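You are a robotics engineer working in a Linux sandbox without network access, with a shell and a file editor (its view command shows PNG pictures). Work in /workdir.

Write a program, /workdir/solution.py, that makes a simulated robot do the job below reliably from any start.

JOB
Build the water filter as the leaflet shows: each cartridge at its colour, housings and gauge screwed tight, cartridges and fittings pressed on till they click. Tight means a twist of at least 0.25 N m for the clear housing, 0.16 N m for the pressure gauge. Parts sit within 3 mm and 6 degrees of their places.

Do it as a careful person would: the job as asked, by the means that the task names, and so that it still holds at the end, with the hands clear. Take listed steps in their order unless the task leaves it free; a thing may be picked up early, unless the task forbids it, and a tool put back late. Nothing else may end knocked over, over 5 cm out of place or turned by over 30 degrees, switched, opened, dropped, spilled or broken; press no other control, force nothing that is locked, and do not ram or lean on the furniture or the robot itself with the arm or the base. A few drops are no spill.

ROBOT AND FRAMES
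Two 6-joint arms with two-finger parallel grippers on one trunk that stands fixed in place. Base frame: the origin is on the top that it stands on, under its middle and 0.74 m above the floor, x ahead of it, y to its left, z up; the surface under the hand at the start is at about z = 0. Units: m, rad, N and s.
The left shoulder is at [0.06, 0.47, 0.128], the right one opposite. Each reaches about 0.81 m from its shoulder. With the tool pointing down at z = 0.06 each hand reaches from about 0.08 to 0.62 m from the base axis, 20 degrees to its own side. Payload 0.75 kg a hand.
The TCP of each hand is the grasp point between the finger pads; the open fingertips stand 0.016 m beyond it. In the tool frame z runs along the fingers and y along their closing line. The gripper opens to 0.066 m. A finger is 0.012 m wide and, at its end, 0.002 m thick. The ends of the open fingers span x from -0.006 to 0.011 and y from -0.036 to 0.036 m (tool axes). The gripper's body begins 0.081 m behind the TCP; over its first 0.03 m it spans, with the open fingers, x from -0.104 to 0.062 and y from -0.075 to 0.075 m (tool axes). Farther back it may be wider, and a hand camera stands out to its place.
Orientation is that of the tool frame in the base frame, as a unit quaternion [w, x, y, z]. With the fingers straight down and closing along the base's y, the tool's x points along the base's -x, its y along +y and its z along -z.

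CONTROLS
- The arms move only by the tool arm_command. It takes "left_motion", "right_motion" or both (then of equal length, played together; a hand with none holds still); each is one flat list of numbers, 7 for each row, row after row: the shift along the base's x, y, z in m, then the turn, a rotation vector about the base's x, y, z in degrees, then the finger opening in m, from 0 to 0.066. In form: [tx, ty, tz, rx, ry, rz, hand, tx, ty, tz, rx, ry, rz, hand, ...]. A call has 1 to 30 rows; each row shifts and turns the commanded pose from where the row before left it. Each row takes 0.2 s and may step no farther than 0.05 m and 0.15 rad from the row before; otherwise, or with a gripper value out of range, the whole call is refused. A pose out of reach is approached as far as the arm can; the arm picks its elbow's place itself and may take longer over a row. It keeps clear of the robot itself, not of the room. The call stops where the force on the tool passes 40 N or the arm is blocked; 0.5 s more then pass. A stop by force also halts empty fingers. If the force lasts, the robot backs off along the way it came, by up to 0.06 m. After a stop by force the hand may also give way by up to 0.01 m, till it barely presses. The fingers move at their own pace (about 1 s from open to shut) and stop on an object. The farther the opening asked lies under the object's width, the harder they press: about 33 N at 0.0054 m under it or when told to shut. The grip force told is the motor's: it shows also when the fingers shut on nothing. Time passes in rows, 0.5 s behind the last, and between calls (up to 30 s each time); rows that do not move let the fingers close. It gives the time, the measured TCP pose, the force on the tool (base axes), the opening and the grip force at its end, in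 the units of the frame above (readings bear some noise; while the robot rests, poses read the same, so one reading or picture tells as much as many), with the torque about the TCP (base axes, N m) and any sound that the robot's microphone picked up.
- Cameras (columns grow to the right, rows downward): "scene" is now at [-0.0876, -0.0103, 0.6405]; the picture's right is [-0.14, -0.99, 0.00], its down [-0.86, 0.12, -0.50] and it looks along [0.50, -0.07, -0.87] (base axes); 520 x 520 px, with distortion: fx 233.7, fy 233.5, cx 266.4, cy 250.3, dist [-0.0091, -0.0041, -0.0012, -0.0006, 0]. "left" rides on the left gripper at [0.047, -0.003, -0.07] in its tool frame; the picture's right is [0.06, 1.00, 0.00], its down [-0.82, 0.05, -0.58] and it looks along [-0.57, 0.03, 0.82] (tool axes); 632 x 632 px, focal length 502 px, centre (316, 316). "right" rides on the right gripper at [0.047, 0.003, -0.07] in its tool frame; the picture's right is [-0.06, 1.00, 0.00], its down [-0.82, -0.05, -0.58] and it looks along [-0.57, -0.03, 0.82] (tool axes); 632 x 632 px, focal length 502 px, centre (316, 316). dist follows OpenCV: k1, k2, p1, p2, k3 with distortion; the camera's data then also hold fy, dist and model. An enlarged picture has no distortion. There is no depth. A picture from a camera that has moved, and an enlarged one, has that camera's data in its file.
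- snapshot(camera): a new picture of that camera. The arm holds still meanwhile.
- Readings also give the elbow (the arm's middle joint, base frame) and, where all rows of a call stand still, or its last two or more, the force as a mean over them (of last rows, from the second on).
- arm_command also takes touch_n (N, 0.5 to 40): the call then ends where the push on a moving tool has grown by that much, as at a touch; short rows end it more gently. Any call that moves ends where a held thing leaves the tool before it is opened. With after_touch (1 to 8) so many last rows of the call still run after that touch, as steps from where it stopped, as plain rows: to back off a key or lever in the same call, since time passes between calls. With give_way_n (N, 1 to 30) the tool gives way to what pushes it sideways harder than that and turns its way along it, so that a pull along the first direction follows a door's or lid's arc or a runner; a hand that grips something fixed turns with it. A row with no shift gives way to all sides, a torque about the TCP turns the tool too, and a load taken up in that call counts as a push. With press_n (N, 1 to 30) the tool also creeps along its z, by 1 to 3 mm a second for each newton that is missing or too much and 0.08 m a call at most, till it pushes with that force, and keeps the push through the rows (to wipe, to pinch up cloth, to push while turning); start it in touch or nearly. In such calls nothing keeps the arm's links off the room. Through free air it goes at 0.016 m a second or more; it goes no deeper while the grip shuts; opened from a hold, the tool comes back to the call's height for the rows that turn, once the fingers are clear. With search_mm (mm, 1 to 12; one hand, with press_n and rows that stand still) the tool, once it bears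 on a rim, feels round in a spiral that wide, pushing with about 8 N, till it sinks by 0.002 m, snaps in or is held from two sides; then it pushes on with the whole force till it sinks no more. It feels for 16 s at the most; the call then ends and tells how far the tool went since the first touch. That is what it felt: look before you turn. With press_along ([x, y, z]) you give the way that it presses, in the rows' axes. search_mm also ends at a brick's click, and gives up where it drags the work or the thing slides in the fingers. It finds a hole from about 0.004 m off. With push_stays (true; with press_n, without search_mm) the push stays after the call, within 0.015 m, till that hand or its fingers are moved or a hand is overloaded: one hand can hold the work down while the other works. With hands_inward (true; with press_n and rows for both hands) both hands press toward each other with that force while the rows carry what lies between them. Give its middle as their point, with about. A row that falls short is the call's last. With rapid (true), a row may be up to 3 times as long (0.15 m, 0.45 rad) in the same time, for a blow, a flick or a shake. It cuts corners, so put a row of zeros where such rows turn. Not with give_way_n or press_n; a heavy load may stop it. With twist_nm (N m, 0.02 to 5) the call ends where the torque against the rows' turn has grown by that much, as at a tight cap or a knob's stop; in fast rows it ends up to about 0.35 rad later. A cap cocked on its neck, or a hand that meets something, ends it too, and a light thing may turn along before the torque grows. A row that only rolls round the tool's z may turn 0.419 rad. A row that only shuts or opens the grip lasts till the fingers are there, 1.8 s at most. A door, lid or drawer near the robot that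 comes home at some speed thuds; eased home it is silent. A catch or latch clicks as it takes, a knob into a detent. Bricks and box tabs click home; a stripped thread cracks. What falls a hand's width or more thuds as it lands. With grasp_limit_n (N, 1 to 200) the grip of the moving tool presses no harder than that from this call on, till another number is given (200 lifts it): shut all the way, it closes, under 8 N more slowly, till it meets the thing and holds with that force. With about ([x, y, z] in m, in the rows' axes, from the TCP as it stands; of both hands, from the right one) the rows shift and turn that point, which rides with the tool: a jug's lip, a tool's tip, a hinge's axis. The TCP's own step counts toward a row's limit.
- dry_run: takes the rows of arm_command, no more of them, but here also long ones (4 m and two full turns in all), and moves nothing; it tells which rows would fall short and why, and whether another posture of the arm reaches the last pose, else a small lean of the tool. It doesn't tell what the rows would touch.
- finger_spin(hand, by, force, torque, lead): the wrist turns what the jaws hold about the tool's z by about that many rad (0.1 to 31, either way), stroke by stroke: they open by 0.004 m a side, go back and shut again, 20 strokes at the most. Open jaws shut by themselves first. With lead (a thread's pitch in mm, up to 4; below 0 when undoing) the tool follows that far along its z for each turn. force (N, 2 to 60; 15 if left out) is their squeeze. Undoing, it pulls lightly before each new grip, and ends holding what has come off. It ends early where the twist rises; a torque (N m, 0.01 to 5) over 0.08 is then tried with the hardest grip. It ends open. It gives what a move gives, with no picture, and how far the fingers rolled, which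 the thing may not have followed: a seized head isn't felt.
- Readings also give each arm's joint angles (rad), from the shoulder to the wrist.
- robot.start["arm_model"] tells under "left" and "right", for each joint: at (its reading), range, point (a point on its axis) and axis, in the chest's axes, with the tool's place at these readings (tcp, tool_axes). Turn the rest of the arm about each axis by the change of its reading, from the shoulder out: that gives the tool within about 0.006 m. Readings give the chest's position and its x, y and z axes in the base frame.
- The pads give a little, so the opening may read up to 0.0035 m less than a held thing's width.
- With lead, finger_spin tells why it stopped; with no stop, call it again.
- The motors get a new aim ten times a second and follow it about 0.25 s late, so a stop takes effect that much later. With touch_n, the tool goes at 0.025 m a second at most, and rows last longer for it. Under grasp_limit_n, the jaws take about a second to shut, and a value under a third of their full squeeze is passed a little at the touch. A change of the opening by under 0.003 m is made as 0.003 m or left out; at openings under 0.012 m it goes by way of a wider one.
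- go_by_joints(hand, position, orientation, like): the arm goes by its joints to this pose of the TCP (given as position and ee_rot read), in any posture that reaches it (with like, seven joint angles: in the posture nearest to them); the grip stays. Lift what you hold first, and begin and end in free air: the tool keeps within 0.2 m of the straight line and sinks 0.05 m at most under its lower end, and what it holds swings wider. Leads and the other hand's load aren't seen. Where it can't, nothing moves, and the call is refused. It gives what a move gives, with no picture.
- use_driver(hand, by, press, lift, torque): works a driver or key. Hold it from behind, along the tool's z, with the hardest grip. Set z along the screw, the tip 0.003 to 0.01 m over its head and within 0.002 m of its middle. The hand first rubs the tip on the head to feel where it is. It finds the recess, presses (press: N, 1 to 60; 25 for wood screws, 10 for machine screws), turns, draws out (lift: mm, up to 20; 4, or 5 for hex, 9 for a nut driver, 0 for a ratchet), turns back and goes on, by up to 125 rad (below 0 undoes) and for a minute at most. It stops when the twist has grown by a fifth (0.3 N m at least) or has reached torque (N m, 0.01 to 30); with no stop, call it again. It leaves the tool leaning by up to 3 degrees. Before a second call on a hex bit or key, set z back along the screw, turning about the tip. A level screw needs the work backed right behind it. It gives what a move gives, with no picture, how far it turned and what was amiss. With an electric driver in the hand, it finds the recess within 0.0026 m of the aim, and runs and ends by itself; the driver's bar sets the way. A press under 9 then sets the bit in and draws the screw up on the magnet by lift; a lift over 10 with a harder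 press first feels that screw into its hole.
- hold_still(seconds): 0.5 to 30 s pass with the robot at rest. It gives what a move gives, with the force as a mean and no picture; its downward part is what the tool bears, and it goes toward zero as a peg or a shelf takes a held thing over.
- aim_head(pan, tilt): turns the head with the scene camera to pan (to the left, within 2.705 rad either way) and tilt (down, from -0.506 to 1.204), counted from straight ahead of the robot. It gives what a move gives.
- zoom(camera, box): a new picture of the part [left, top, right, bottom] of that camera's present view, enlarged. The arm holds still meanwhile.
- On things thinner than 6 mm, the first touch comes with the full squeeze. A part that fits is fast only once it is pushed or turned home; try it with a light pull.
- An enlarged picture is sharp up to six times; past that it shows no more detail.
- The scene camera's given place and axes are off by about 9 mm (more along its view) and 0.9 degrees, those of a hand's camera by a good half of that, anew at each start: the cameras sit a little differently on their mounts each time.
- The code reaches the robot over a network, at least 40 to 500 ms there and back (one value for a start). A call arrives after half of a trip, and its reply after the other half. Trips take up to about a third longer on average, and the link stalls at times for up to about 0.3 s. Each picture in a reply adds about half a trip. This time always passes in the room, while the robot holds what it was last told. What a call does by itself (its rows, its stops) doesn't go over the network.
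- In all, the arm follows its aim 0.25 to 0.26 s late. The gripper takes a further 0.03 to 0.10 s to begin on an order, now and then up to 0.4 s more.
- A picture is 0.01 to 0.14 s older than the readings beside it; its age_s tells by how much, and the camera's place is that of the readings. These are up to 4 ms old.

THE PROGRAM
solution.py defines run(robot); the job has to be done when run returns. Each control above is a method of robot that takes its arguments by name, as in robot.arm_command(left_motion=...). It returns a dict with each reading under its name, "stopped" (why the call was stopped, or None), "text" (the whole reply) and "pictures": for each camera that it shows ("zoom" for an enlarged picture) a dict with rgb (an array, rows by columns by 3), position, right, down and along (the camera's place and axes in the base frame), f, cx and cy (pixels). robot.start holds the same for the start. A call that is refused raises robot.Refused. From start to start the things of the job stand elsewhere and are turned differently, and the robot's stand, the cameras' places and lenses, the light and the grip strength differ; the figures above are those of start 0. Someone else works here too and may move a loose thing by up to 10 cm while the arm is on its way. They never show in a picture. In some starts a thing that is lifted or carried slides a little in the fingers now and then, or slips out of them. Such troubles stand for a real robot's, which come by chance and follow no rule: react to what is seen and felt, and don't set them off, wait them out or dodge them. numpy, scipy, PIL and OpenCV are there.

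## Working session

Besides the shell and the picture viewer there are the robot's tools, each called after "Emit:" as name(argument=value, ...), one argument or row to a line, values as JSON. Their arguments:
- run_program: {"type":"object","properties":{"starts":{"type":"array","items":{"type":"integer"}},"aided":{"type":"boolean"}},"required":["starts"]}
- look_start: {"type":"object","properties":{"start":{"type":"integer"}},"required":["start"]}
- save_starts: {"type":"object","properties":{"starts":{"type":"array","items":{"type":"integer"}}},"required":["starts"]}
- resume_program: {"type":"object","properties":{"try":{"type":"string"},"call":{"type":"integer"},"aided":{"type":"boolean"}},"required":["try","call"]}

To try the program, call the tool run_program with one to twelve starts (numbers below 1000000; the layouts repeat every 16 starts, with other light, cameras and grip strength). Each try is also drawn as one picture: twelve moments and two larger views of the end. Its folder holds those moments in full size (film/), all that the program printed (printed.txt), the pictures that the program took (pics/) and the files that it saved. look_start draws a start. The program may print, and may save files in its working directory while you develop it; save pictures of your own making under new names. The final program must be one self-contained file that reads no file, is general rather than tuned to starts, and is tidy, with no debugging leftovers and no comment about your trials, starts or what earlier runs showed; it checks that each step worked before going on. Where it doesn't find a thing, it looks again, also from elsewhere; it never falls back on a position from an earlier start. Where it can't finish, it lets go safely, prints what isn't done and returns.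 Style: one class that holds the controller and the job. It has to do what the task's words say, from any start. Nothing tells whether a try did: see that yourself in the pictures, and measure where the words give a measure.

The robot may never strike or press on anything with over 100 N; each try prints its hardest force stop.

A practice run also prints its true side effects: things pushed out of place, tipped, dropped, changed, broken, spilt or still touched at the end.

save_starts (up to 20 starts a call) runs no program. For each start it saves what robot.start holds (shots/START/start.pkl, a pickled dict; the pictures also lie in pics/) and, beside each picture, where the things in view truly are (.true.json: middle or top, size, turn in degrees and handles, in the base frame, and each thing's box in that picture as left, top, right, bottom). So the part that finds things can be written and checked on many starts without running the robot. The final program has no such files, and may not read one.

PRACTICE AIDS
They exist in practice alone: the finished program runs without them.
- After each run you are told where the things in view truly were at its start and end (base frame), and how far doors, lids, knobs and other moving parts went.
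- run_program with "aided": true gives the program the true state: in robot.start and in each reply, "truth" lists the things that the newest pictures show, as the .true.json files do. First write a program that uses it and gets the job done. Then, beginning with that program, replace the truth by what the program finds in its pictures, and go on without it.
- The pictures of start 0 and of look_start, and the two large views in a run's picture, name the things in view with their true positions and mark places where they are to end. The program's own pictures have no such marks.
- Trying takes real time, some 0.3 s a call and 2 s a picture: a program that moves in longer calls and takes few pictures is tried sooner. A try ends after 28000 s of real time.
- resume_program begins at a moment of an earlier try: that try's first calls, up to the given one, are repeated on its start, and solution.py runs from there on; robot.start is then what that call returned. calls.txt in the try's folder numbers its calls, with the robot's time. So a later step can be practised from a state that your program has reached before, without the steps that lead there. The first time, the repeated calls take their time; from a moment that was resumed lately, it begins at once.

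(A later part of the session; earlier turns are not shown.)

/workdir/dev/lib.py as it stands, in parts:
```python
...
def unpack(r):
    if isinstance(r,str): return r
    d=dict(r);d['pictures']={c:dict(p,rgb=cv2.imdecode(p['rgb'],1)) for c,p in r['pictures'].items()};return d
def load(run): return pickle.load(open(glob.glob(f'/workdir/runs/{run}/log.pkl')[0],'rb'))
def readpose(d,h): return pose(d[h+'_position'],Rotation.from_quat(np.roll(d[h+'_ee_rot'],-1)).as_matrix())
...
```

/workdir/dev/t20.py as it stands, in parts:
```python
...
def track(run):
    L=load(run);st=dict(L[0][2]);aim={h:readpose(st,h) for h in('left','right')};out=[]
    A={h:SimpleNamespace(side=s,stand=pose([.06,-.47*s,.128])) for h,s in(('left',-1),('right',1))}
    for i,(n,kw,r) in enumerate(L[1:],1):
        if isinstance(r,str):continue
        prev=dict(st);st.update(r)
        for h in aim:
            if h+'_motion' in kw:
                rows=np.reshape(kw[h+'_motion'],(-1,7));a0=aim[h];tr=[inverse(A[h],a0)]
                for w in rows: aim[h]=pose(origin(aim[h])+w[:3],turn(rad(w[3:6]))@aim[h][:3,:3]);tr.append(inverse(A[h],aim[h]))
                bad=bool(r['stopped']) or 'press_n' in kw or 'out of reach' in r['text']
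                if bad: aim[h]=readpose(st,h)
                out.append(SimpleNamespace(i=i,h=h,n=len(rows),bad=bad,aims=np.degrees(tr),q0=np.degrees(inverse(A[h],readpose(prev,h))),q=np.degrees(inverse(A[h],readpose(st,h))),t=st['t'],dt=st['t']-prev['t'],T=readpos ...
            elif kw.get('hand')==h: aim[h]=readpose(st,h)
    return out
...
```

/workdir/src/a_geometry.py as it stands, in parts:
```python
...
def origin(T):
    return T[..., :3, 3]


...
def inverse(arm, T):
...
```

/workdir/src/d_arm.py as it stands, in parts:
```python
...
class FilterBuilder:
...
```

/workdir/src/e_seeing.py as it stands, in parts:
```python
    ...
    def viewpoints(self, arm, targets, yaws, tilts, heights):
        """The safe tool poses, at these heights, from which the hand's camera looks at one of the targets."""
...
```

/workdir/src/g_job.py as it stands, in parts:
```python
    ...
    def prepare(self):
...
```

Emit:
run_program(
  starts=[96,97,98,100,103,104,105,106,107,108,110,111],
  aided=true,
)

```text
start 96: the program ran to its end; ended at 24 s after 10 calls; force stops 0; side effects: none; picture: runs/035_start96/film.png
truly, at the start (base frame, m): red seal ring middle [0.487, 0.001, 0.015], turned -79.0 degrees; red seal ring middle [0.501, -0.07, 0.015], turned -79.0 degrees; red seal ring middle [0.514, -0.141, 0.015], turned -79.0 degrees; white cartridge middle [0.298, 0.215, 0.044], turned 166.0 degrees; clear housing middle [0.238, -0.279, 0.064], turned -127.0 degrees; black cartridge middle [0.246, 0.097, 0.044], turned -93.0 degrees; clear housing middle [0.384, -0.32, 0.064], turned -69.0 degrees; green cartridge middle [0.456, 0.182, 0.044], turned 101.0 degrees; clear housing middle [0.516, -0.246, 0.064], turned 97.0 degrees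; inlet elbow middle [0.174, 0.29, 0.018], turned 120.0 degrees; blue knob middle [0.492, -0.335, 0.014], turned -11.0 degrees; swan neck spout middle [0.294, -0.445, 0.07], turned 174.0 degrees; yellow month wheel middle [0.174, 0.22, 0.007], turned -121.0 degrees; pressure gauge middle [0.354, 0.334, 0.017], turned -21.0 degrees; filter base middle [0.365, -0.05, 0.035], turned -90.0 degrees; ring rest middle [0.501, -0.07, 0.006], turned -79.0 degrees
truly, at the end (base frame, m): red seal ring middle [0.487, 0.001, 0.015], turned -79.0 degrees; red seal ring middle [0.501, -0.07, 0.015], turned -79.0 degrees; red seal ring middle [0.514, -0.141, 0.015], turned -79.0 degrees; white cartridge middle [0.298, 0.215, 0.044], turned 166.0 degrees; clear housing middle [0.238, -0.279, 0.064], turned -127.0 degrees; black cartridge middle [0.246, 0.097, 0.044], turned -93.0 degrees; clear housing middle [0.384, -0.32, 0.064], turned -69.0 degrees; green cartridge middle [0.456, 0.182, 0.044], turned 101.0 degrees; clear housing middle [0.516, -0.246, 0.064], turned 97.0 degrees; inlet elbow middle [0.174, 0.29, 0.018], turned 120.0 degrees; blue knob middle [0.492, -0.335, 0.014], turned -11.0 degrees; swan neck spout middle [0.294, -0.445, 0.07], turned 174.0 degrees; yellow month wheel middle [0.174, 0.22, 0.007], turned -121.0 degrees; pressure gauge middle [0.354, 0.334, 0.017], turned -21.0 degrees; foot gasket middle [0.265, -0.61, 0.014], turned -90.0 degrees; leaflet middle [0.629, 0.27, 0.133], turned -90.0 degrees

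  File "solution.py", line 1445, in prepare
    self.calibrate(arm)
    ~~~~~~~~~~~~~~^^^^^
  File "solution.py", line 1497, in g
    _S.q = []; r = f(self, *a, **k)
                   ~^^^^^^^^^^^^^^^
  File "solution.py", line 847, in calibrate
    views.append(view := self.look_from(arm, poses[i]))
                         ~~~~~~~~~~~~~~^^^^^^^^^^^^^^^
  File "solution.py", line 798, in look_from
    self.travel(arm, T)
    ~~~~~~~~~~~^^^^^^^^
  File "solution.py", line 1109, in travel
    self.move(arm, *leg)
    ~~~~~~~~~^^^^^^^^^^^
  File "solution.py", line 736, in move
    raise Setback(f'the {arm.hand} arm stopped: {stopped}')
<run_path>.Setback: the left arm stopped: out of reach

cpu 6

start 97: the program ran to its end; ended at 22 s after 10 calls; force stops 0; side effects: none; picture: runs/035_start97/film.png
truly, at the start (base frame, m): red seal ring middle [0.475, 0.054, 0.015], turned -75.0 degrees; red seal ring middle [0.494, -0.015, 0.015], turned -75.0 degrees; red seal ring middle [0.513, -0.085, 0.015], turned -75.0 degrees; white cartridge middle [0.212, 0.302, 0.044], turned 68.0 degrees; clear housing middle [0.225, -0.388, 0.064], turned -47.0 degrees; black cartridge middle [0.164, 0.109, 0.044], turned -165.0 degrees; clear housing middle [0.237, -0.268, 0.064], turned -133.0 degrees; green cartridge middle [0.385, 0.249, 0.044], turned 101.0 degrees; clear housing middle [0.454, -0.22, 0.064], turned 11.0 degrees; inlet elbow middle [0.085, 0.193, 0.018], turned 46.0 degrees; blue knob middle [0.126, -0.218, 0.014], turned 171.0 degrees; swan neck spout middle [0.452, -0.369, 0.07], turned 27.0 degrees; yellow month wheel middle [0.325, 0.267, 0.007], turned 88.0 degrees; pressure gauge middle [0.367, 0.37, 0.017], turned 90.0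 degrees; scrap tray middle [0.405, -0.64, 0.011], turned -90.0 degrees; valve cartridge middle [0.305, -0.67, 0.03], turned -90.0 degrees
truly, at the end (base frame, m): red seal ring middle [0.475, 0.054, 0.015], turned -75.0 degrees; red seal ring middle [0.494, -0.015, 0.015], turned -75.0 degrees; red seal ring middle [0.513, -0.085, 0.015], turned -75.0 degrees; white cartridge middle [0.212, 0.302, 0.044], turned 68.0 degrees; clear housing middle [0.225, -0.388, 0.064], turned -47.0 degrees; black cartridge middle [0.164, 0.109, 0.044], turned -165.0 degrees; clear housing middle [0.237, -0.268, 0.064], turned -133.0 degrees; green cartridge middle [0.385, 0.249, 0.044], turned 101.0 degrees; clear housing middle [0.454, -0.22, 0.064], turned 11.0 degrees; inlet elbow middle [0.085, 0.193, 0.018], turned 46.0 degrees; blue knob middle [0.126, -0.218, 0.014], turned 171.0 degrees; swan neck spout middle [0.452, -0.369, 0.07], turned 27.0 degrees; yellow month wheel middle [0.325, 0.267, 0.007], turned 88.0 degrees; pressure gauge middle [0.367, 0.37, 0.017], turned 90.0 degrees; foot gasket middle [0.215, -0.56, 0.014], turned -90.0 degrees; foot flange middle [0.305, -0.58, 0.006], turned -90.0 degrees

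  File "solution.py", line 1445, in prepare
    self.calibrate(arm)
    ~~~~~~~~~~~~~~^^^^^
  File "solution.py", line 1497, in g
    _S.q = []; r = f(self, *a, **k)
                   ~^^^^^^^^^^^^^^^
  File "solution.py", line 847, in calibrate
    views.append(view := self.look_from(arm, poses[i]))
                         ~~~~~~~~~~~~~~^^^^^^^^^^^^^^^
  File "solution.py", line 798, in look_from
    self.travel(arm, T)
    ~~~~~~~~~~~^^^^^^^^
  File "solution.py", line 1109, in travel
    self.move(arm, *leg)
    ~~~~~~~~~^^^^^^^^^^^
  File "solution.py", line 736, in move
    raise Setback(f'the {arm.hand} arm stopped: {stopped}')
<run_path>.Setback: the left arm stopped: out of reach

cpu 7

start 98: the program ran to its end; ended at 30 s after 11 calls; force stops 0; side effects: none; picture: runs/035_start98/film.png
truly, at the start (base frame, m): red seal ring middle [0.449, -0.014, 0.015], turned -78.0 degrees; red seal ring middle [0.464, -0.084, 0.015], turned -78.0 degrees; red seal ring middle [0.479, -0.155, 0.015], turned -78.0 degrees; white cartridge middle [0.213, 0.296, 0.044], turned 139.0 degrees; clear housing middle [0.116, -0.274, 0.064], turned 18.0 degrees; black cartridge middle [0.095, 0.18, 0.044], turned -46.0 degrees; clear housing middle [0.295, -0.295, 0.064], turned -19.0 degrees; green cartridge middle [0.31, 0.26, 0.044], turned -154.0 degrees; clear housing middle [0.438, -0.252, 0.064], turned 136.0 degrees; inlet elbow middle [0.394, 0.263, 0.018], turned 179.0 degrees; blue knob middle [0.375, -0.394, 0.014], turned 100.0 degrees; swan neck spout middle [0.085, -0.098, 0.07], turned 148.0 degrees; yellow month wheel middle [0.132, 0.044, 0.007], turned 42.0 degrees; pressure gauge middle [0.422, 0.429, 0.017], turned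 -165.0 degrees; filter base middle [0.315, 0.0, 0.035], turned -90.0 degrees; leaflet middle [0.579, 0.32, 0.133], turned -90.0 degrees
truly, at the end (base frame, m): red seal ring middle [0.449, -0.014, 0.015], turned -78.0 degrees; red seal ring middle [0.464, -0.084, 0.015], turned -78.0 degrees; red seal ring middle [0.479, -0.155, 0.015], turned -78.0 degrees; white cartridge middle [0.213, 0.296, 0.044], turned 139.0 degrees; clear housing middle [0.116, -0.274, 0.064], turned 18.0 degrees; black cartridge middle [0.095, 0.18, 0.044], turned -46.0 degrees; clear housing middle [0.295, -0.295, 0.064], turned -19.0 degrees; green cartridge middle [0.31, 0.26, 0.044], turned -154.0 degrees; clear housing middle [0.438, -0.252, 0.064], turned 136.0 degrees; inlet elbow middle [0.394, 0.263, 0.018], turned 179.0 degrees; blue knob middle [0.375, -0.394, 0.014], turned 100.0 degrees; swan neck spout middle [0.085, -0.098, 0.07], turned 148.0 degrees; yellow month wheel middle [0.132, 0.044, 0.007], turned 42.0 degrees; pressure gauge middle [0.422, 0.429, 0.017], turned -165.0 degrees; foot gasket middle [0.215, -0.56, 0.014], turned -90.0 degrees; foot flange middle [0.305, -0.58, 0.006], turned -90.0 degrees

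  File "solution.py", line 1445, in prepare
    self.calibrate(arm)
    ~~~~~~~~~~~~~~^^^^^
  File "solution.py", line 1497, in g
    _S.q = []; r = f(self, *a, **k)
                   ~^^^^^^^^^^^^^^^
  File "solution.py", line 847, in calibrate
    views.append(view := self.look_from(arm, poses[i]))
                         ~~~~~~~~~~~~~~^^^^^^^^^^^^^^^
  File "solution.py", line 798, in look_from
    self.travel(arm, T)
    ~~~~~~~~~~~^^^^^^^^
  File "solution.py", line 1109, in travel
    self.move(arm, *leg)
    ~~~~~~~~~^^^^^^^^^^^
  File "solution.py", line 736, in move
    raise Setback(f'the {arm.hand} arm stopped: {stopped}')
<run_path>.Setback: the left arm stopped: out of reach

cpu 7

start 100: the program ran to its end; ended at 18 s after 10 calls; force stops 0; side effects: none; picture: runs/035_start100/film.png
truly, at the start (base frame, m): red seal ring middle [0.54, -0.013, 0.015], turned -93.0 degrees; red seal ring middle [0.536, -0.085, 0.015], turned -93.0 degrees; red seal ring middle [0.531, -0.157, 0.015], turned -93.0 degrees; white cartridge middle [0.332, 0.273, 0.044], turned -148.0 degrees; clear housing middle [0.207, -0.241, 0.064], turned -25.0 degrees; black cartridge middle [0.256, 0.207, 0.044], turned -44.0 degrees; clear housing middle [0.26, -0.343, 0.064], turned -61.0 degrees; green cartridge middle [0.445, 0.196, 0.044], turned 124.0 degrees; clear housing middle [0.498, -0.248, 0.064], turned -87.0 degrees; inlet elbow middle [0.207, 0.397, 0.018], turned -48.0 degrees; blue knob middle [0.425, -0.465, 0.014], turned -32.0 degrees; swan neck spout middle [0.393, -0.311, 0.07], turned 117.0 degrees; yellow month wheel middle [0.185, 0.296, 0.007], turned -155.0 degrees; pressure gauge middle [0.48, 0.384, 0.017], turned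 -107.0 degrees; foot flange middle [0.355, -0.63, 0.006], turned -90.0 degrees; valve cartridge middle [0.355, -0.72, 0.03], turned -90.0 degrees
truly, at the end (base frame, m): red seal ring middle [0.54, -0.013, 0.015], turned -93.0 degrees; red seal ring middle [0.536, -0.085, 0.015], turned -93.0 degrees; red seal ring middle [0.531, -0.157, 0.015], turned -93.0 degrees; white cartridge middle [0.332, 0.273, 0.044], turned -148.0 degrees; clear housing middle [0.207, -0.241, 0.064], turned -25.0 degrees; black cartridge middle [0.256, 0.207, 0.044], turned -44.0 degrees; clear housing middle [0.26, -0.343, 0.064], turned -61.0 degrees; green cartridge middle [0.445, 0.196, 0.044], turned 124.0 degrees; clear housing middle [0.498, -0.248, 0.064], turned -87.0 degrees; inlet elbow middle [0.207, 0.397, 0.018], turned -48.0 degrees; blue knob middle [0.425, -0.465, 0.014], turned -32.0 degrees; swan neck spout middle [0.393, -0.311, 0.07], turned 117.0 degrees; yellow month wheel middle [0.185, 0.296, 0.007], turned -155.0 degrees; pressure gauge middle [0.48, 0.384, 0.017], turned -107.0 degrees; foot gasket middle [0.265, -0.61, 0.014], turned -90.0 degrees; slip ring middle [0.265, -0.68, 0.016], turned -90.0 degrees

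  File "solution.py", line 1445, in prepare
    self.calibrate(arm)
    ~~~~~~~~~~~~~~^^^^^
  File "solution.py", line 1497, in g
    _S.q = []; r = f(self, *a, **k)
                   ~^^^^^^^^^^^^^^^
  File "solution.py", line 847, in calibrate
    views.append(view := self.look_from(arm, poses[i]))
                         ~~~~~~~~~~~~~~^^^^^^^^^^^^^^^
  File "solution.py", line 798, in look_from
    self.travel(arm, T)
    ~~~~~~~~~~~^^^^^^^^
  File "solution.py", line 1109, in travel
    self.move(arm, *leg)
    ~~~~~~~~~^^^^^^^^^^^
  File "solution.py", line 736, in move
    raise Setback(f'the {arm.hand} arm stopped: {stopped}')
<run_path>.Setback: the left arm stopped: out of reach

cpu 6

start 103: the program ran to its end; ended at 115 s after 53 calls; force stops 0; side effects: none; picture: runs/035_start103/film.png
truly, at the start (base frame, m): red seal ring middle [0.482, 0.043, 0.015], turned -90.0 degrees; red seal ring middle [0.482, -0.029, 0.015], turned -90.0 degrees; red seal ring middle [0.482, -0.101, 0.015], turned -90.0 degrees; white cartridge middle [0.386, 0.256, 0.044], turned 96.0 degrees; clear housing middle [0.067, -0.17, 0.064], turned -167.0 degrees; black cartridge middle [0.194, 0.232, 0.044], turned 80.0 degrees; clear housing middle [0.282, -0.254, 0.064], turned -178.0 degrees; green cartridge middle [0.447, 0.228, 0.044], turned -76.0 degrees; clear housing middle [0.571, -0.27, 0.064], turned 163.0 degrees; inlet elbow middle [0.196, -0.064, 0.018], turned -77.0 degrees; blue knob middle [0.276, -0.377, 0.014], turned -57.0 degrees; swan neck spout middle [0.18, -0.258, 0.07], turned 66.0 degrees; yellow month wheel middle [0.31, 0.304, 0.007], turned 106.0 degrees; pressure gauge middle [0.452, 0.368, 0.017], turned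 -48.0 degrees; filter base middle [0.365, 0.0, 0.035], turned -90.0 degrees; ring rest middle [0.482, -0.029, 0.006], turned -90.0 degrees
truly, at the end (base frame, m): red seal ring middle [0.482, 0.043, 0.015], turned -90.0 degrees; red seal ring middle [0.482, -0.029, 0.015], turned -90.0 degrees; red seal ring middle [0.482, -0.101, 0.015], turned -90.0 degrees; white cartridge middle [0.386, 0.256, 0.044], turned 96.0 degrees; clear housing middle [0.067, -0.17, 0.064], turned -167.0 degrees; black cartridge middle [0.194, 0.232, 0.044], turned 80.0 degrees; clear housing middle [0.282, -0.254, 0.064], turned -178.0 degrees; green cartridge middle [0.447, 0.228, 0.044], turned -76.0 degrees; clear housing middle [0.571, -0.27, 0.064], turned 163.0 degrees; inlet elbow middle [0.196, -0.064, 0.018], turned -77.0 degrees; blue knob middle [0.276, -0.377, 0.014], turned -57.0 degrees; swan neck spout middle [0.18, -0.258, 0.07], turned 66.0 degrees; yellow month wheel middle [0.31, 0.304, 0.007], turned 106.0 degrees; pressure gauge middle [0.452, 0.368, 0.017], turned -48.0 degrees; filter base middle [0.365, 0.0, 0.035], turned -90.0 degrees; ring rest middle [0.482, -0.029, 0.006], turned -90.0 degrees
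  File "solution.py", line 1445, in prepare
    self.calibrate(arm)
    ~~~~~~~~~~~~~~^^^^^
  File "solution.py", line 1497, in g
    _S.q = []; r = f(self, *a, **k)
                   ~^^^^^^^^^^^^^^^
  File "solution.py", line 847, in calibrate
    views.append(view := self.look_from(arm, poses[i]))
                         ~~~~~~~~~~~~~~^^^^^^^^^^^^^^^
  File "solution.py", line 798, in look_from
    self.travel(arm, T)
    ~~~~~~~~~~~^^^^^^^^
  File "solution.py", line 1109, in travel
    self.move(arm, *leg)
    ~~~~~~~~~^^^^^^^^^^^
  File "solution.py", line 736, in move
    raise Setback(f'the {arm.hand} arm stopped: {stopped}')
<run_path>.Setback: the right arm stopped: out of reach

cpu 21

start 104: the program ran to its end; ended at 107 s after 53 calls; force stops 0; side effects: none; picture: runs/035_start104/film.png
truly, at the start (base frame, m): red seal ring middle [0.489, 0.043, 0.015], turned -89.0 degrees; red seal ring middle [0.491, -0.029, 0.015], turned -89.0 degrees; red seal ring middle [0.493, -0.101, 0.015], turned -89.0 degrees; white cartridge middle [0.295, 0.228, 0.044], turned -104.0 degrees; clear housing middle [0.171, -0.351, 0.064], turned -7.0 degrees; black cartridge middle [0.147, 0.099, 0.044], turned 134.0 degrees; clear housing middle [0.309, -0.286, 0.064], turned -81.0 degrees; green cartridge middle [0.372, 0.279, 0.044], turned -161.0 degrees; clear housing middle [0.396, -0.286, 0.064], turned -94.0 degrees; inlet elbow middle [0.231, 0.198, 0.018], turned 12.0 degrees; blue knob middle [0.252, -0.125, 0.014], turned 103.0 degrees; swan neck spout middle [0.329, -0.421, 0.07], turned -170.0 degrees; yellow month wheel middle [0.48, 0.451, 0.007], turned -94.0 degrees; pressure gauge middle [0.413, 0.352, 0.017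], turned 85.0 degrees; filter base middle [0.365, 0.0, 0.035], turned -90.0 degrees; leaflet middle [0.62, 0.351, 0.133], turned -93.0 degrees
truly, at the end (base frame, m): red seal ring middle [0.489, 0.043, 0.015], turned -89.0 degrees; red seal ring middle [0.491, -0.029, 0.015], turned -89.0 degrees; red seal ring middle [0.493, -0.101, 0.015], turned -89.0 degrees; white cartridge middle [0.295, 0.228, 0.044], turned -104.0 degrees; clear housing middle [0.171, -0.351, 0.064], turned -7.0 degrees; black cartridge middle [0.147, 0.099, 0.044], turned 134.0 degrees; clear housing middle [0.309, -0.286, 0.064], turned -81.0 degrees; green cartridge middle [0.372, 0.279, 0.044], turned -161.0 degrees; clear housing middle [0.396, -0.286, 0.064], turned -94.0 degrees; inlet elbow middle [0.231, 0.198, 0.018], turned 12.0 degrees; blue knob middle [0.252, -0.125, 0.014], turned 103.0 degrees; swan neck spout middle [0.329, -0.421, 0.07], turned -170.0 degrees; yellow month wheel middle [0.48, 0.451, 0.007], turned -94.0 degrees; pressure gauge middle [0.413, 0.352, 0.017], turned 85.0 degrees; filter base middle [0.365, 0.0, 0.035], turned -90.0 degrees; ring rest middle [0.491, -0.029, 0.006], turned -89.0 degrees
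  File "solution.py", line 1445, in prepare
    self.calibrate(arm)
    ~~~~~~~~~~~~~~^^^^^
  File "solution.py", line 1497, in g
    _S.q = []; r = f(self, *a, **k)
                   ~^^^^^^^^^^^^^^^
  File "solution.py", line 847, in calibrate
    views.append(view := self.look_from(arm, poses[i]))
                         ~~~~~~~~~~~~~~^^^^^^^^^^^^^^^
  File "solution.py", line 798, in look_from
    self.travel(arm, T)
    ~~~~~~~~~~~^^^^^^^^
  File "solution.py", line 1109, in travel
    self.move(arm, *leg)
    ~~~~~~~~~^^^^^^^^^^^
  File "solution.py", line 736, in move
    raise Setback(f'the {arm.hand} arm stopped: {stopped}')
<run_path>.Setback: the right arm stopped: out of reach

cpu 20

start 105: the program ran to its end; ended at 21 s after 10 calls; force stops 0; side effects: none; picture: runs/035_start105/film.png
truly, at the start (base frame, m): red seal ring middle [0.486, 0.029, 0.015], turned -89.0 degrees; red seal ring middle [0.487, -0.043, 0.015], turned -89.0 degrees; red seal ring middle [0.488, -0.115, 0.015], turned -89.0 degrees; white cartridge middle [0.342, 0.193, 0.044], turned 75.0 degrees; clear housing middle [0.114, -0.312, 0.064], turned 28.0 degrees; black cartridge middle [0.121, 0.038, 0.044], turned 140.0 degrees; clear housing middle [0.235, -0.257, 0.064], turned 157.0 degrees; green cartridge middle [0.415, 0.29, 0.044], turned 49.0 degrees; clear housing middle [0.397, -0.314, 0.064], turned 159.0 degrees; inlet elbow middle [0.176, 0.322, 0.018], turned 107.0 degrees; blue knob middle [0.221, -0.052, 0.014], turned 113.0 degrees; swan neck spout middle [0.632, -0.164, 0.07], turned -23.0 degrees; yellow month wheel middle [0.245, 0.048, 0.007], turned -1.0 degrees; pressure gauge middle [0.344, 0.331, 0.017], turned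 131.0 degrees; filter base middle [0.365, -0.05, 0.035], turned -90.0 degrees; ring rest middle [0.487, -0.043, 0.006], turned -89.0 degrees
truly, at the end (base frame, m): red seal ring middle [0.486, 0.029, 0.015], turned -89.0 degrees; red seal ring middle [0.487, -0.043, 0.015], turned -89.0 degrees; red seal ring middle [0.488, -0.115, 0.015], turned -89.0 degrees; white cartridge middle [0.342, 0.193, 0.044], turned 75.0 degrees; clear housing middle [0.114, -0.312, 0.064], turned 28.0 degrees; black cartridge middle [0.121, 0.038, 0.044], turned 140.0 degrees; clear housing middle [0.235, -0.257, 0.064], turned 157.0 degrees; green cartridge middle [0.415, 0.29, 0.044], turned 49.0 degrees; clear housing middle [0.397, -0.314, 0.064], turned 159.0 degrees; inlet elbow middle [0.176, 0.322, 0.018], turned 107.0 degrees; blue knob middle [0.221, -0.052, 0.014], turned 113.0 degrees; swan neck spout middle [0.632, -0.164, 0.07], turned -23.0 degrees; yellow month wheel middle [0.245, 0.048, 0.007], turned -1.0 degrees; pressure gauge middle [0.344, 0.331, 0.017], turned 131.0 degrees; foot gasket middle [0.265, -0.61, 0.014], turned -90.0 degrees; slip ring middle [0.265, -0.68, 0.016], turned -90.0 degrees

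  File "solution.py", line 1445, in prepare
    self.calibrate(arm)
    ~~~~~~~~~~~~~~^^^^^
  File "solution.py", line 1497, in g
    _S.q = []; r = f(self, *a, **k)
                   ~^^^^^^^^^^^^^^^
  File "solution.py", line 847, in calibrate
    views.append(view := self.look_from(arm, poses[i]))
                         ~~~~~~~~~~~~~~^^^^^^^^^^^^^^^
  File "solution.py", line 798, in look_from
    self.travel(arm, T)
    ~~~~~~~~~~~^^^^^^^^
  File "solution.py", line 1109, in travel
    self.move(arm, *leg)
    ~~~~~~~~~^^^^^^^^^^^
  File "solution.py", line 736, in move
    raise Setback(f'the {arm.hand} arm stopped: {stopped}')
<run_path>.Setback: the left arm stopped: out of reach

cpu 7

start 106: the program ran to its end; ended at 26 s after 10 calls; force stops 0; side effects: none; picture: runs/035_start106/film.png
truly, at the start (base frame, m): red seal ring middle [0.449, 0.039, 0.015], turned -91.0 degrees; red seal ring middle [0.448, -0.033, 0.015], turned -91.0 degrees; red seal ring middle [0.447, -0.105, 0.015], turned -91.0 degrees; white cartridge middle [0.214, 0.275, 0.044], turned 139.0 degrees; clear housing middle [0.176, -0.162, 0.064], turned 84.0 degrees; black cartridge middle [0.077, 0.156, 0.044], turned 178.0 degrees; clear housing middle [0.246, -0.26, 0.064], turned -87.0 degrees; green cartridge middle [0.404, 0.271, 0.044], turned -146.0 degrees; clear housing middle [0.535, -0.191, 0.064], turned 59.0 degrees; inlet elbow middle [0.427, 0.19, 0.018], turned -95.0 degrees; blue knob middle [0.366, -0.295, 0.014], turned -75.0 degrees; swan neck spout middle [0.259, -0.398, 0.07], turned 123.0 degrees; yellow month wheel middle [0.142, 0.113, 0.007], turned 175.0 degrees; pressure gauge middle [0.379, 0.474, 0.017], turned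 121.0 degrees; filter base middle [0.315, 0.0, 0.035], turned -90.0 degrees; ring rest middle [0.448, -0.033, 0.006], turned -91.0 degrees
truly, at the end (base frame, m): red seal ring middle [0.449, 0.039, 0.015], turned -91.0 degrees; red seal ring middle [0.448, -0.033, 0.015], turned -91.0 degrees; red seal ring middle [0.447, -0.105, 0.015], turned -91.0 degrees; white cartridge middle [0.214, 0.275, 0.044], turned 139.0 degrees; clear housing middle [0.176, -0.162, 0.064], turned 84.0 degrees; black cartridge middle [0.077, 0.156, 0.044], turned 178.0 degrees; clear housing middle [0.246, -0.26, 0.064], turned -87.0 degrees; green cartridge middle [0.404, 0.271, 0.044], turned -146.0 degrees; clear housing middle [0.535, -0.191, 0.064], turned 59.0 degrees; inlet elbow middle [0.427, 0.19, 0.018], turned -95.0 degrees; blue knob middle [0.366, -0.295, 0.014], turned -75.0 degrees; swan neck spout middle [0.259, -0.398, 0.07], turned 123.0 degrees; yellow month wheel middle [0.142, 0.113, 0.007], turned 175.0 degrees; pressure gauge middle [0.379, 0.474, 0.017], turned 121.0 degrees; foot gasket middle [0.215, -0.56, 0.014], turned -90.0 degrees; foot flange middle [0.305, -0.58, 0.006], turned -90.0 degrees

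  File "solution.py", line 1445, in prepare
    self.calibrate(arm)
    ~~~~~~~~~~~~~~^^^^^
  File "solution.py", line 1497, in g
    _S.q = []; r = f(self, *a, **k)
                   ~^^^^^^^^^^^^^^^
  File "solution.py", line 847, in calibrate
    views.append(view := self.look_from(arm, poses[i]))
                         ~~~~~~~~~~~~~~^^^^^^^^^^^^^^^
  File "solution.py", line 798, in look_from
    self.travel(arm, T)
    ~~~~~~~~~~~^^^^^^^^
  File "solution.py", line 1109, in travel
    self.move(arm, *leg)
    ~~~~~~~~~^^^^^^^^^^^
  File "solution.py", line 736, in move
    raise Setback(f'the {arm.hand} arm stopped: {stopped}')
<run_path>.Setback: the left arm stopped: out of reach

cpu 7

start 107: the program ran to its end; ended at 20 s after 10 calls; force stops 0; side effects: none; picture: runs/035_start107/film.png
truly, at the start (base frame, m): red seal ring middle [0.527, 0.011, 0.015], turned -91.0 degrees; red seal ring middle [0.525, -0.061, 0.015], turned -91.0 degrees; red seal ring middle [0.524, -0.133, 0.015], turned -91.0 degrees; white cartridge middle [0.289, 0.22, 0.044], turned -16.0 degrees; clear housing middle [0.209, -0.325, 0.064], turned -99.0 degrees; black cartridge middle [0.139, 0.141, 0.044], turned -6.0 degrees; clear housing middle [0.414, -0.325, 0.064], turned -124.0 degrees; green cartridge middle [0.429, 0.205, 0.044], turned -104.0 degrees; clear housing middle [0.525, -0.223, 0.064], turned -164.0 degrees; inlet elbow middle [0.37, 0.363, 0.018], turned -85.0 degrees; blue knob middle [0.309, -0.444, 0.014], turned 18.0 degrees; swan neck spout middle [0.166, -0.061, 0.07], turned -138.0 degrees; yellow month wheel middle [0.158, 0.356, 0.007], turned 166.0 degrees; pressure gauge middle [0.374, 0.275, 0.017], turned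 -60.0 degrees; valve cartridge middle [0.355, -0.72, 0.03], turned -90.0 degrees; foot flange middle [0.355, -0.63, 0.006], turned -90.0 degrees
truly, at the end (base frame, m): red seal ring middle [0.527, 0.011, 0.015], turned -91.0 degrees; red seal ring middle [0.525, -0.061, 0.015], turned -91.0 degrees; red seal ring middle [0.524, -0.133, 0.015], turned -91.0 degrees; white cartridge middle [0.289, 0.22, 0.044], turned -16.0 degrees; clear housing middle [0.209, -0.325, 0.064], turned -99.0 degrees; black cartridge middle [0.139, 0.141, 0.044], turned -6.0 degrees; clear housing middle [0.414, -0.325, 0.064], turned -124.0 degrees; green cartridge middle [0.429, 0.205, 0.044], turned -104.0 degrees; clear housing middle [0.525, -0.223, 0.064], turned -164.0 degrees; inlet elbow middle [0.37, 0.363, 0.018], turned -85.0 degrees; blue knob middle [0.309, -0.444, 0.014], turned 18.0 degrees; swan neck spout middle [0.166, -0.061, 0.07], turned -138.0 degrees; yellow month wheel middle [0.158, 0.356, 0.007], turned 166.0 degrees; pressure gauge middle [0.374, 0.275, 0.017], turned -60.0 degrees; foot gasket middle [0.265, -0.61, 0.014], turned -90.0 degrees; slip ring middle [0.265, -0.68, 0.016], turned -90.0 degrees

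  File "solution.py", line 1445, in prepare
    self.calibrate(arm)
    ~~~~~~~~~~~~~~^^^^^
  File "solution.py", line 1497, in g
    _S.q = []; r = f(self, *a, **k)
                   ~^^^^^^^^^^^^^^^
  File "solution.py", line 847, in calibrate
    views.append(view := self.look_from(arm, poses[i]))
                         ~~~~~~~~~~~~~~^^^^^^^^^^^^^^^
  File "solution.py", line 798, in look_from
    self.travel(arm, T)
    ~~~~~~~~~~~^^^^^^^^
  File "solution.py", line 1109, in travel
    self.move(arm, *leg)
    ~~~~~~~~~^^^^^^^^^^^
  File "solution.py", line 736, in move
    raise Setback(f'the {arm.hand} arm stopped: {stopped}')
<run_path>.Setback: the left arm stopped: out of reach

cpu 6

start 108: the program ran to its end; ended at 22 s after 10 calls; force stops 0; side effects: none; picture: runs/035_start108/film.png
truly, at the start (base frame, m): red seal ring middle [0.526, -0.011, 0.015], turned -93.0 degrees; red seal ring middle [0.523, -0.083, 0.015], turned -93.0 degrees; red seal ring middle [0.519, -0.155, 0.015], turned -93.0 degrees; white cartridge middle [0.357, 0.257, 0.044], turned -96.0 degrees; clear housing middle [0.229, -0.266, 0.064], turned 130.0 degrees; black cartridge middle [0.15, 0.136, 0.044], turned 47.0 degrees; clear housing middle [0.342, -0.303, 0.064], turned -97.0 degrees; green cartridge middle [0.391, 0.194, 0.044], turned -81.0 degrees; clear housing middle [0.553, -0.323, 0.064], turned 13.0 degrees; inlet elbow middle [0.151, 0.305, 0.018], turned -141.0 degrees; blue knob middle [0.318, -0.422, 0.014], turned -120.0 degrees; swan neck spout middle [0.32, -0.509, 0.07], turned -67.0 degrees; yellow month wheel middle [0.363, 0.311, 0.007], turned 11.0 degrees; pressure gauge middle [0.355, 0.397, 0.017], turned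 89.0 degrees; filter base middle [0.365, -0.05, 0.035], turned -90.0 degrees; ring rest middle [0.523, -0.083, 0.006], turned -93.0 degrees
truly, at the end (base frame, m): red seal ring middle [0.526, -0.011, 0.015], turned -93.0 degrees; red seal ring middle [0.523, -0.083, 0.015], turned -93.0 degrees; red seal ring middle [0.519, -0.155, 0.015], turned -93.0 degrees; white cartridge middle [0.357, 0.257, 0.044], turned -96.0 degrees; clear housing middle [0.229, -0.266, 0.064], turned 130.0 degrees; black cartridge middle [0.15, 0.136, 0.044], turned 47.0 degrees; clear housing middle [0.342, -0.303, 0.064], turned -97.0 degrees; green cartridge middle [0.391, 0.194, 0.044], turned -81.0 degrees; clear housing middle [0.553, -0.323, 0.064], turned 13.0 degrees; inlet elbow middle [0.151, 0.305, 0.018], turned -141.0 degrees; blue knob middle [0.318, -0.422, 0.014], turned -120.0 degrees; swan neck spout middle [0.32, -0.509, 0.07], turned -67.0 degrees; yellow month wheel middle [0.363, 0.311, 0.007], turned 11.0 degrees; pressure gauge middle [0.355, 0.397, 0.017], turned 89.0 degrees; foot gasket middle [0.265, -0.61, 0.014], turned -90.0 degrees; slip ring middle [0.265, -0.68, 0.016], turned -90.0 degrees

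  File "solution.py", line 1445, in prepare
    self.calibrate(arm)
    ~~~~~~~~~~~~~~^^^^^
  File "solution.py", line 1497, in g
    _S.q = []; r = f(self, *a, **k)
                   ~^^^^^^^^^^^^^^^
  File "solution.py", line 847, in calibrate
    views.append(view := self.look_from(arm, poses[i]))
                         ~~~~~~~~~~~~~~^^^^^^^^^^^^^^^
  File "solution.py", line 798, in look_from
    self.travel(arm, T)
    ~~~~~~~~~~~^^^^^^^^
  File "solution.py", line 1109, in travel
    self.move(arm, *leg)
    ~~~~~~~~~^^^^^^^^^^^
  File "solution.py", line 736, in move
    raise Setback(f'the {arm.hand} arm stopped: {stopped}')
<run_path>.Setback: the left arm stopped: out of reach

cpu 6

start 110: the program ran to its end; ended at 24 s after 10 calls; force stops 0; side effects: none; picture: runs/035_start110/film.png
truly, at the start (base frame, m): red seal ring middle [0.444, 0.057, 0.015], turned -91.0 degrees; red seal ring middle [0.443, -0.015, 0.015], turned -91.0 degrees; red seal ring middle [0.441, -0.087, 0.015], turned -91.0 degrees; white cartridge middle [0.318, 0.282, 0.044], turned -96.0 degrees; clear housing middle [0.167, -0.203, 0.064], turned -90.0 degrees; black cartridge middle [0.244, 0.251, 0.044], turned -84.0 degrees; clear housing middle [0.347, -0.286, 0.064], turned -145.0 degrees; green cartridge middle [0.432, 0.179, 0.044], turned 41.0 degrees; clear housing middle [0.543, -0.156, 0.064], turned 155.0 degrees; inlet elbow middle [0.128, 0.298, 0.018], turned 92.0 degrees; blue knob middle [0.529, -0.301, 0.014], turned -111.0 degrees; swan neck spout middle [0.429, -0.416, 0.07], turned -33.0 degrees; yellow month wheel middle [0.257, 0.396, 0.007], turned -46.0 degrees; pressure gauge middle [0.404, 0.336, 0.017], turned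 57.0 degrees; scrap tray middle [0.405, -0.64, 0.011], turned -90.0 degrees; foot flange middle [0.305, -0.58, 0.006], turned -90.0 degrees
truly, at the end (base frame, m): red seal ring middle [0.444, 0.057, 0.015], turned -91.0 degrees; red seal ring middle [0.443, -0.015, 0.015], turned -91.0 degrees; red seal ring middle [0.441, -0.087, 0.015], turned -91.0 degrees; white cartridge middle [0.318, 0.282, 0.044], turned -96.0 degrees; clear housing middle [0.167, -0.203, 0.064], turned -90.0 degrees; black cartridge middle [0.244, 0.251, 0.044], turned -84.0 degrees; clear housing middle [0.347, -0.286, 0.064], turned -145.0 degrees; green cartridge middle [0.432, 0.179, 0.044], turned 41.0 degrees; clear housing middle [0.543, -0.156, 0.064], turned 155.0 degrees; inlet elbow middle [0.128, 0.298, 0.018], turned 92.0 degrees; blue knob middle [0.529, -0.301, 0.014], turned -111.0 degrees; swan neck spout middle [0.429, -0.416, 0.07], turned -33.0 degrees; yellow month wheel middle [0.257, 0.396, 0.007], turned -46.0 degrees; pressure gauge middle [0.404, 0.336, 0.017], turned 57.0 degrees; foot gasket middle [0.215, -0.56, 0.014], turned -90.0 degrees; foot flange middle [0.305, -0.58, 0.006], turned -90.0 degrees

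  File "solution.py", line 1445, in prepare
    self.calibrate(arm)
    ~~~~~~~~~~~~~~^^^^^
  File "solution.py", line 1497, in g
    _S.q = []; r = f(self, *a, **k)
                   ~^^^^^^^^^^^^^^^
  File "solution.py", line 847, in calibrate
    views.append(view := self.look_from(arm, poses[i]))
                         ~~~~~~~~~~~~~~^^^^^^^^^^^^^^^
  File "solution.py", line 798, in look_from
    self.travel(arm, T)
    ~~~~~~~~~~~^^^^^^^^
  File "solution.py", line 1109, in travel
    self.move(arm, *leg)
    ~~~~~~~~~^^^^^^^^^^^
  File "solution.py", line 736, in move
    raise Setback(f'the {arm.hand} arm stopped: {stopped}')
<run_path>.Setback: the left arm stopped: out of reach

cpu 6

start 111: the program ran to its end; ended at 8 s after 8 calls; force stops 0; side effects: none; picture: runs/035_start111/film.png
truly, at the start (base frame, m): red seal ring middle [0.482, 0.093, 0.015], turned -91.0 degrees; red seal ring middle [0.481, 0.021, 0.015], turned -91.0 degrees; red seal ring middle [0.479, -0.051, 0.015], turned -91.0 degrees; white cartridge middle [0.408, 0.28, 0.044], turned 84.0 degrees; clear housing middle [0.25, -0.254, 0.064], turned 26.0 degrees; black cartridge middle [0.244, 0.232, 0.044], turned 153.0 degrees; clear housing middle [0.413, -0.287, 0.064], turned 34.0 degrees; green cartridge middle [0.475, 0.229, 0.044], turned 59.0 degrees; clear housing middle [0.55, -0.2, 0.064], turned -35.0 degrees; inlet elbow middle [0.138, 0.329, 0.018], turned 121.0 degrees; blue knob middle [0.057, -0.213, 0.014], turned -71.0 degrees; swan neck spout middle [0.39, -0.44, 0.07], turned 120.0 degrees; yellow month wheel middle [0.13, 0.048, 0.007], turned -39.0 degrees; pressure gauge middle [0.343, 0.418, 0.017], turned 158.0 degrees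; valve cartridge middle [0.355, -0.67, 0.03], turned -90.0 degrees; foot flange middle [0.355, -0.58, 0.006], turned -90.0 degrees
truly, at the end (base frame, m): red seal ring middle [0.482, 0.093, 0.015], turned -91.0 degrees; red seal ring middle [0.481, 0.021, 0.015], turned -91.0 degrees; red seal ring middle [0.479, -0.051, 0.015], turned -91.0 degrees; white cartridge middle [0.408, 0.28, 0.044], turned 84.0 degrees; clear housing middle [0.25, -0.254, 0.064], turned 26.0 degrees; black cartridge middle [0.244, 0.232, 0.044], turned 153.0 degrees; clear housing middle [0.413, -0.287, 0.064], turned 34.0 degrees; green cartridge middle [0.475, 0.229, 0.044], turned 59.0 degrees; clear housing middle [0.55, -0.2, 0.064], turned -35.0 degrees; inlet elbow middle [0.138, 0.329, 0.018], turned 121.0 degrees; blue knob middle [0.057, -0.213, 0.014], turned -71.0 degrees; swan neck spout middle [0.39, -0.44, 0.07], turned 120.0 degrees; yellow month wheel middle [0.13, 0.048, 0.007], turned -39.0 degrees; pressure gauge middle [0.343, 0.418, 0.017], turned 158.0 degrees; foot gasket middle [0.265, -0.56, 0.014], turned -90.0 degrees; slip ring middle [0.265, -0.63, 0.016], turned -90.0 degrees
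py", line 1547, in run
    try: _run(rec)
         ~~~~^^^^^
  File "solution.py", line 1461, in run
    FilterBuilder(robot).build()
    ~~~~~~~~~~~~~~~~~~~~~~~~~~^^
  File "solution.py", line 1451, in build
    self.prepare()
    ~~~~~~~~~~~~^^
  File "solution.py", line 1445, in prepare
    self.calibrate(arm)
    ~~~~~~~~~~~~~~^^^^^
  File "solution.py", line 1497, in g
    _S.q = []; r = f(self, *a, **k)
                   ~^^^^^^^^^^^^^^^
  File "solution.py", line 838, in calibrate
    picked.append(norm(postures[:, None] - postures[picked], axis=2).min(1).argmax())
                                           ~~~~~~~~^^^^^^^^
IndexError: index 0 is out of bounds for axis 0 with size 0

cpu 6
```

```bash
cd /workdir/dev; python - <<'EOF'
from lib import *
for s in (96,97,98,100,103,104,105):
    L=load(f'035_start{s}');n,kw,r=L[-1];h=next(k[:-7] for k in kw if k.endswith('_motion'));T=readpose(r,h)
    print(s,h,origin(T).round(3),np.degrees(r[h+'_joint angles']).round(0),[l[l.find('(row'):] for l in r['text'].split('\n') if 'out of reach' in l])
EOF
cat > fake.py <<'EOF'
from lib import *
class Replay:
    def __init__(s,run): s.L=load(run);s.i=0;s.start=unpack(s.L[0][2]);s.Refused=RuntimeError
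    def __getattr__(s,name):
        def f(**kw):
            s.i+=1;assert s.L[s.i][0]==name,(s.i,name,s.L[s.i][0]);return unpack(s.L[s.i][2])
        return f
if __name__=='__main__':
  for run in sys.argv[1:]:
    b=FilterBuilder(Replay(run));b.calibrate=lambda a:1/0
    try: b.prepare()
    except ZeroDivisionError: pass
    print(run,origin(b.base),origin(b.leaflet),[(p.kind[:5],*origin(p.T)[:2].round(2).tolist()) for p in b.parts] if '111' in run else '')
    for arm in b.arms:
        targets = origin(b.base) + 0.04 * Z - arm.side * np.outer([0, 0.07, 0.14], Y)
        poses = b.viewpoints(arm, targets, [0, 30, -30, 60, -60, 90, -90, 120, -120], [0, 15, -20], [0.26, 0.22, 0.18]);print(len(poses),origin(poses[:1]),np.degrees(inverse(arm,poses[:1])).round())
EOF
python fake.py 035_start111 035_start96
```

```text
96 left [0.421 0.194 0.323] [  38.   30.    0.   26.   -0.  123. -104.] ['(row 30: joint 5 at its end (1 is at the shoulder); short by 0.004 m and 0.017 rad)']
97 left [0.36  0.202 0.355] [ 42.  20.   0.  36.   0. 126. -99.] ['(row 27: joint 5 at its end (1 is at the shoulder); short by 0.008 m and 0.052 rad)']
98 left [0.413 0.183 0.322] [  39.   30.    0.   27.   -1.  122. -132.] ['(row 8: joint 5 at its end (1 is at the shoulder); short by 0.003 m and 0.017 rad)']
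100 left [0.307 0.167 0.303] [ 46.  21.   0.  49.  12. 125.  33.] ['(row 11: joint 5 at its end (1 is at the shoulder); short by 0.01 m and 0.017 rad)']
103 right [ 0.362 -0.164  0.353] [  54.   27.    0.   27.  -25.  126. -101.] ['(row 29: joint 5 at its end (1 is at the shoulder); short by 0.005 m and 0.017 rad)']
104 right [ 0.358 -0.202  0.356] [ 42.  20.   0.  37.  -0. 126. -67.] ['(row 21: joint 5 at its end (1 is at the shoulder); short by 0.009 m and 0.035 rad)']
105 left [0.313 0.168 0.302] [ 45.  21.   0.  48.  12. 125.  34.] ['(row 11: joint 5 at its end (1 is at the shoulder); short by 0.01 m and 0.017 rad)']
035_start111 [ 0.3779 -0.0057  0.    ] [0.5469 0.1093 0.    ] [('housi', 0.57, -0.21), ('housi', 0.42, -0.29), ('housi', 0.26, -0.26), ('green', 0.49, 0.22), ('black', 0.26, 0.23), ('ring', 0.5, 0.09), ('ring', 0.5, 0.02), ('ring', 0.5, -0.06), ('knob', 0.07, -0.22), ('wheel', 0.14, 0.04), ('gauge', 0.36, 0.41), ('white', 0.42, 0.28), ('elbow', 0.56, 0.12), ('spout', 0.41, -0.46)]
0 [] []
2 [[ 0.4593 -0.0455  0.18  ]] [[  53.   45.   31.  -18.   94. -121.]]
035_start96 [ 0.3546 -0.0452  0.    ] [0.5176 0.0638 0.    ] 
1 [[0.4927 0.1441 0.18  ]] [[  37.   44.   31.    0.  105. -105.]]
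0 [] []
```

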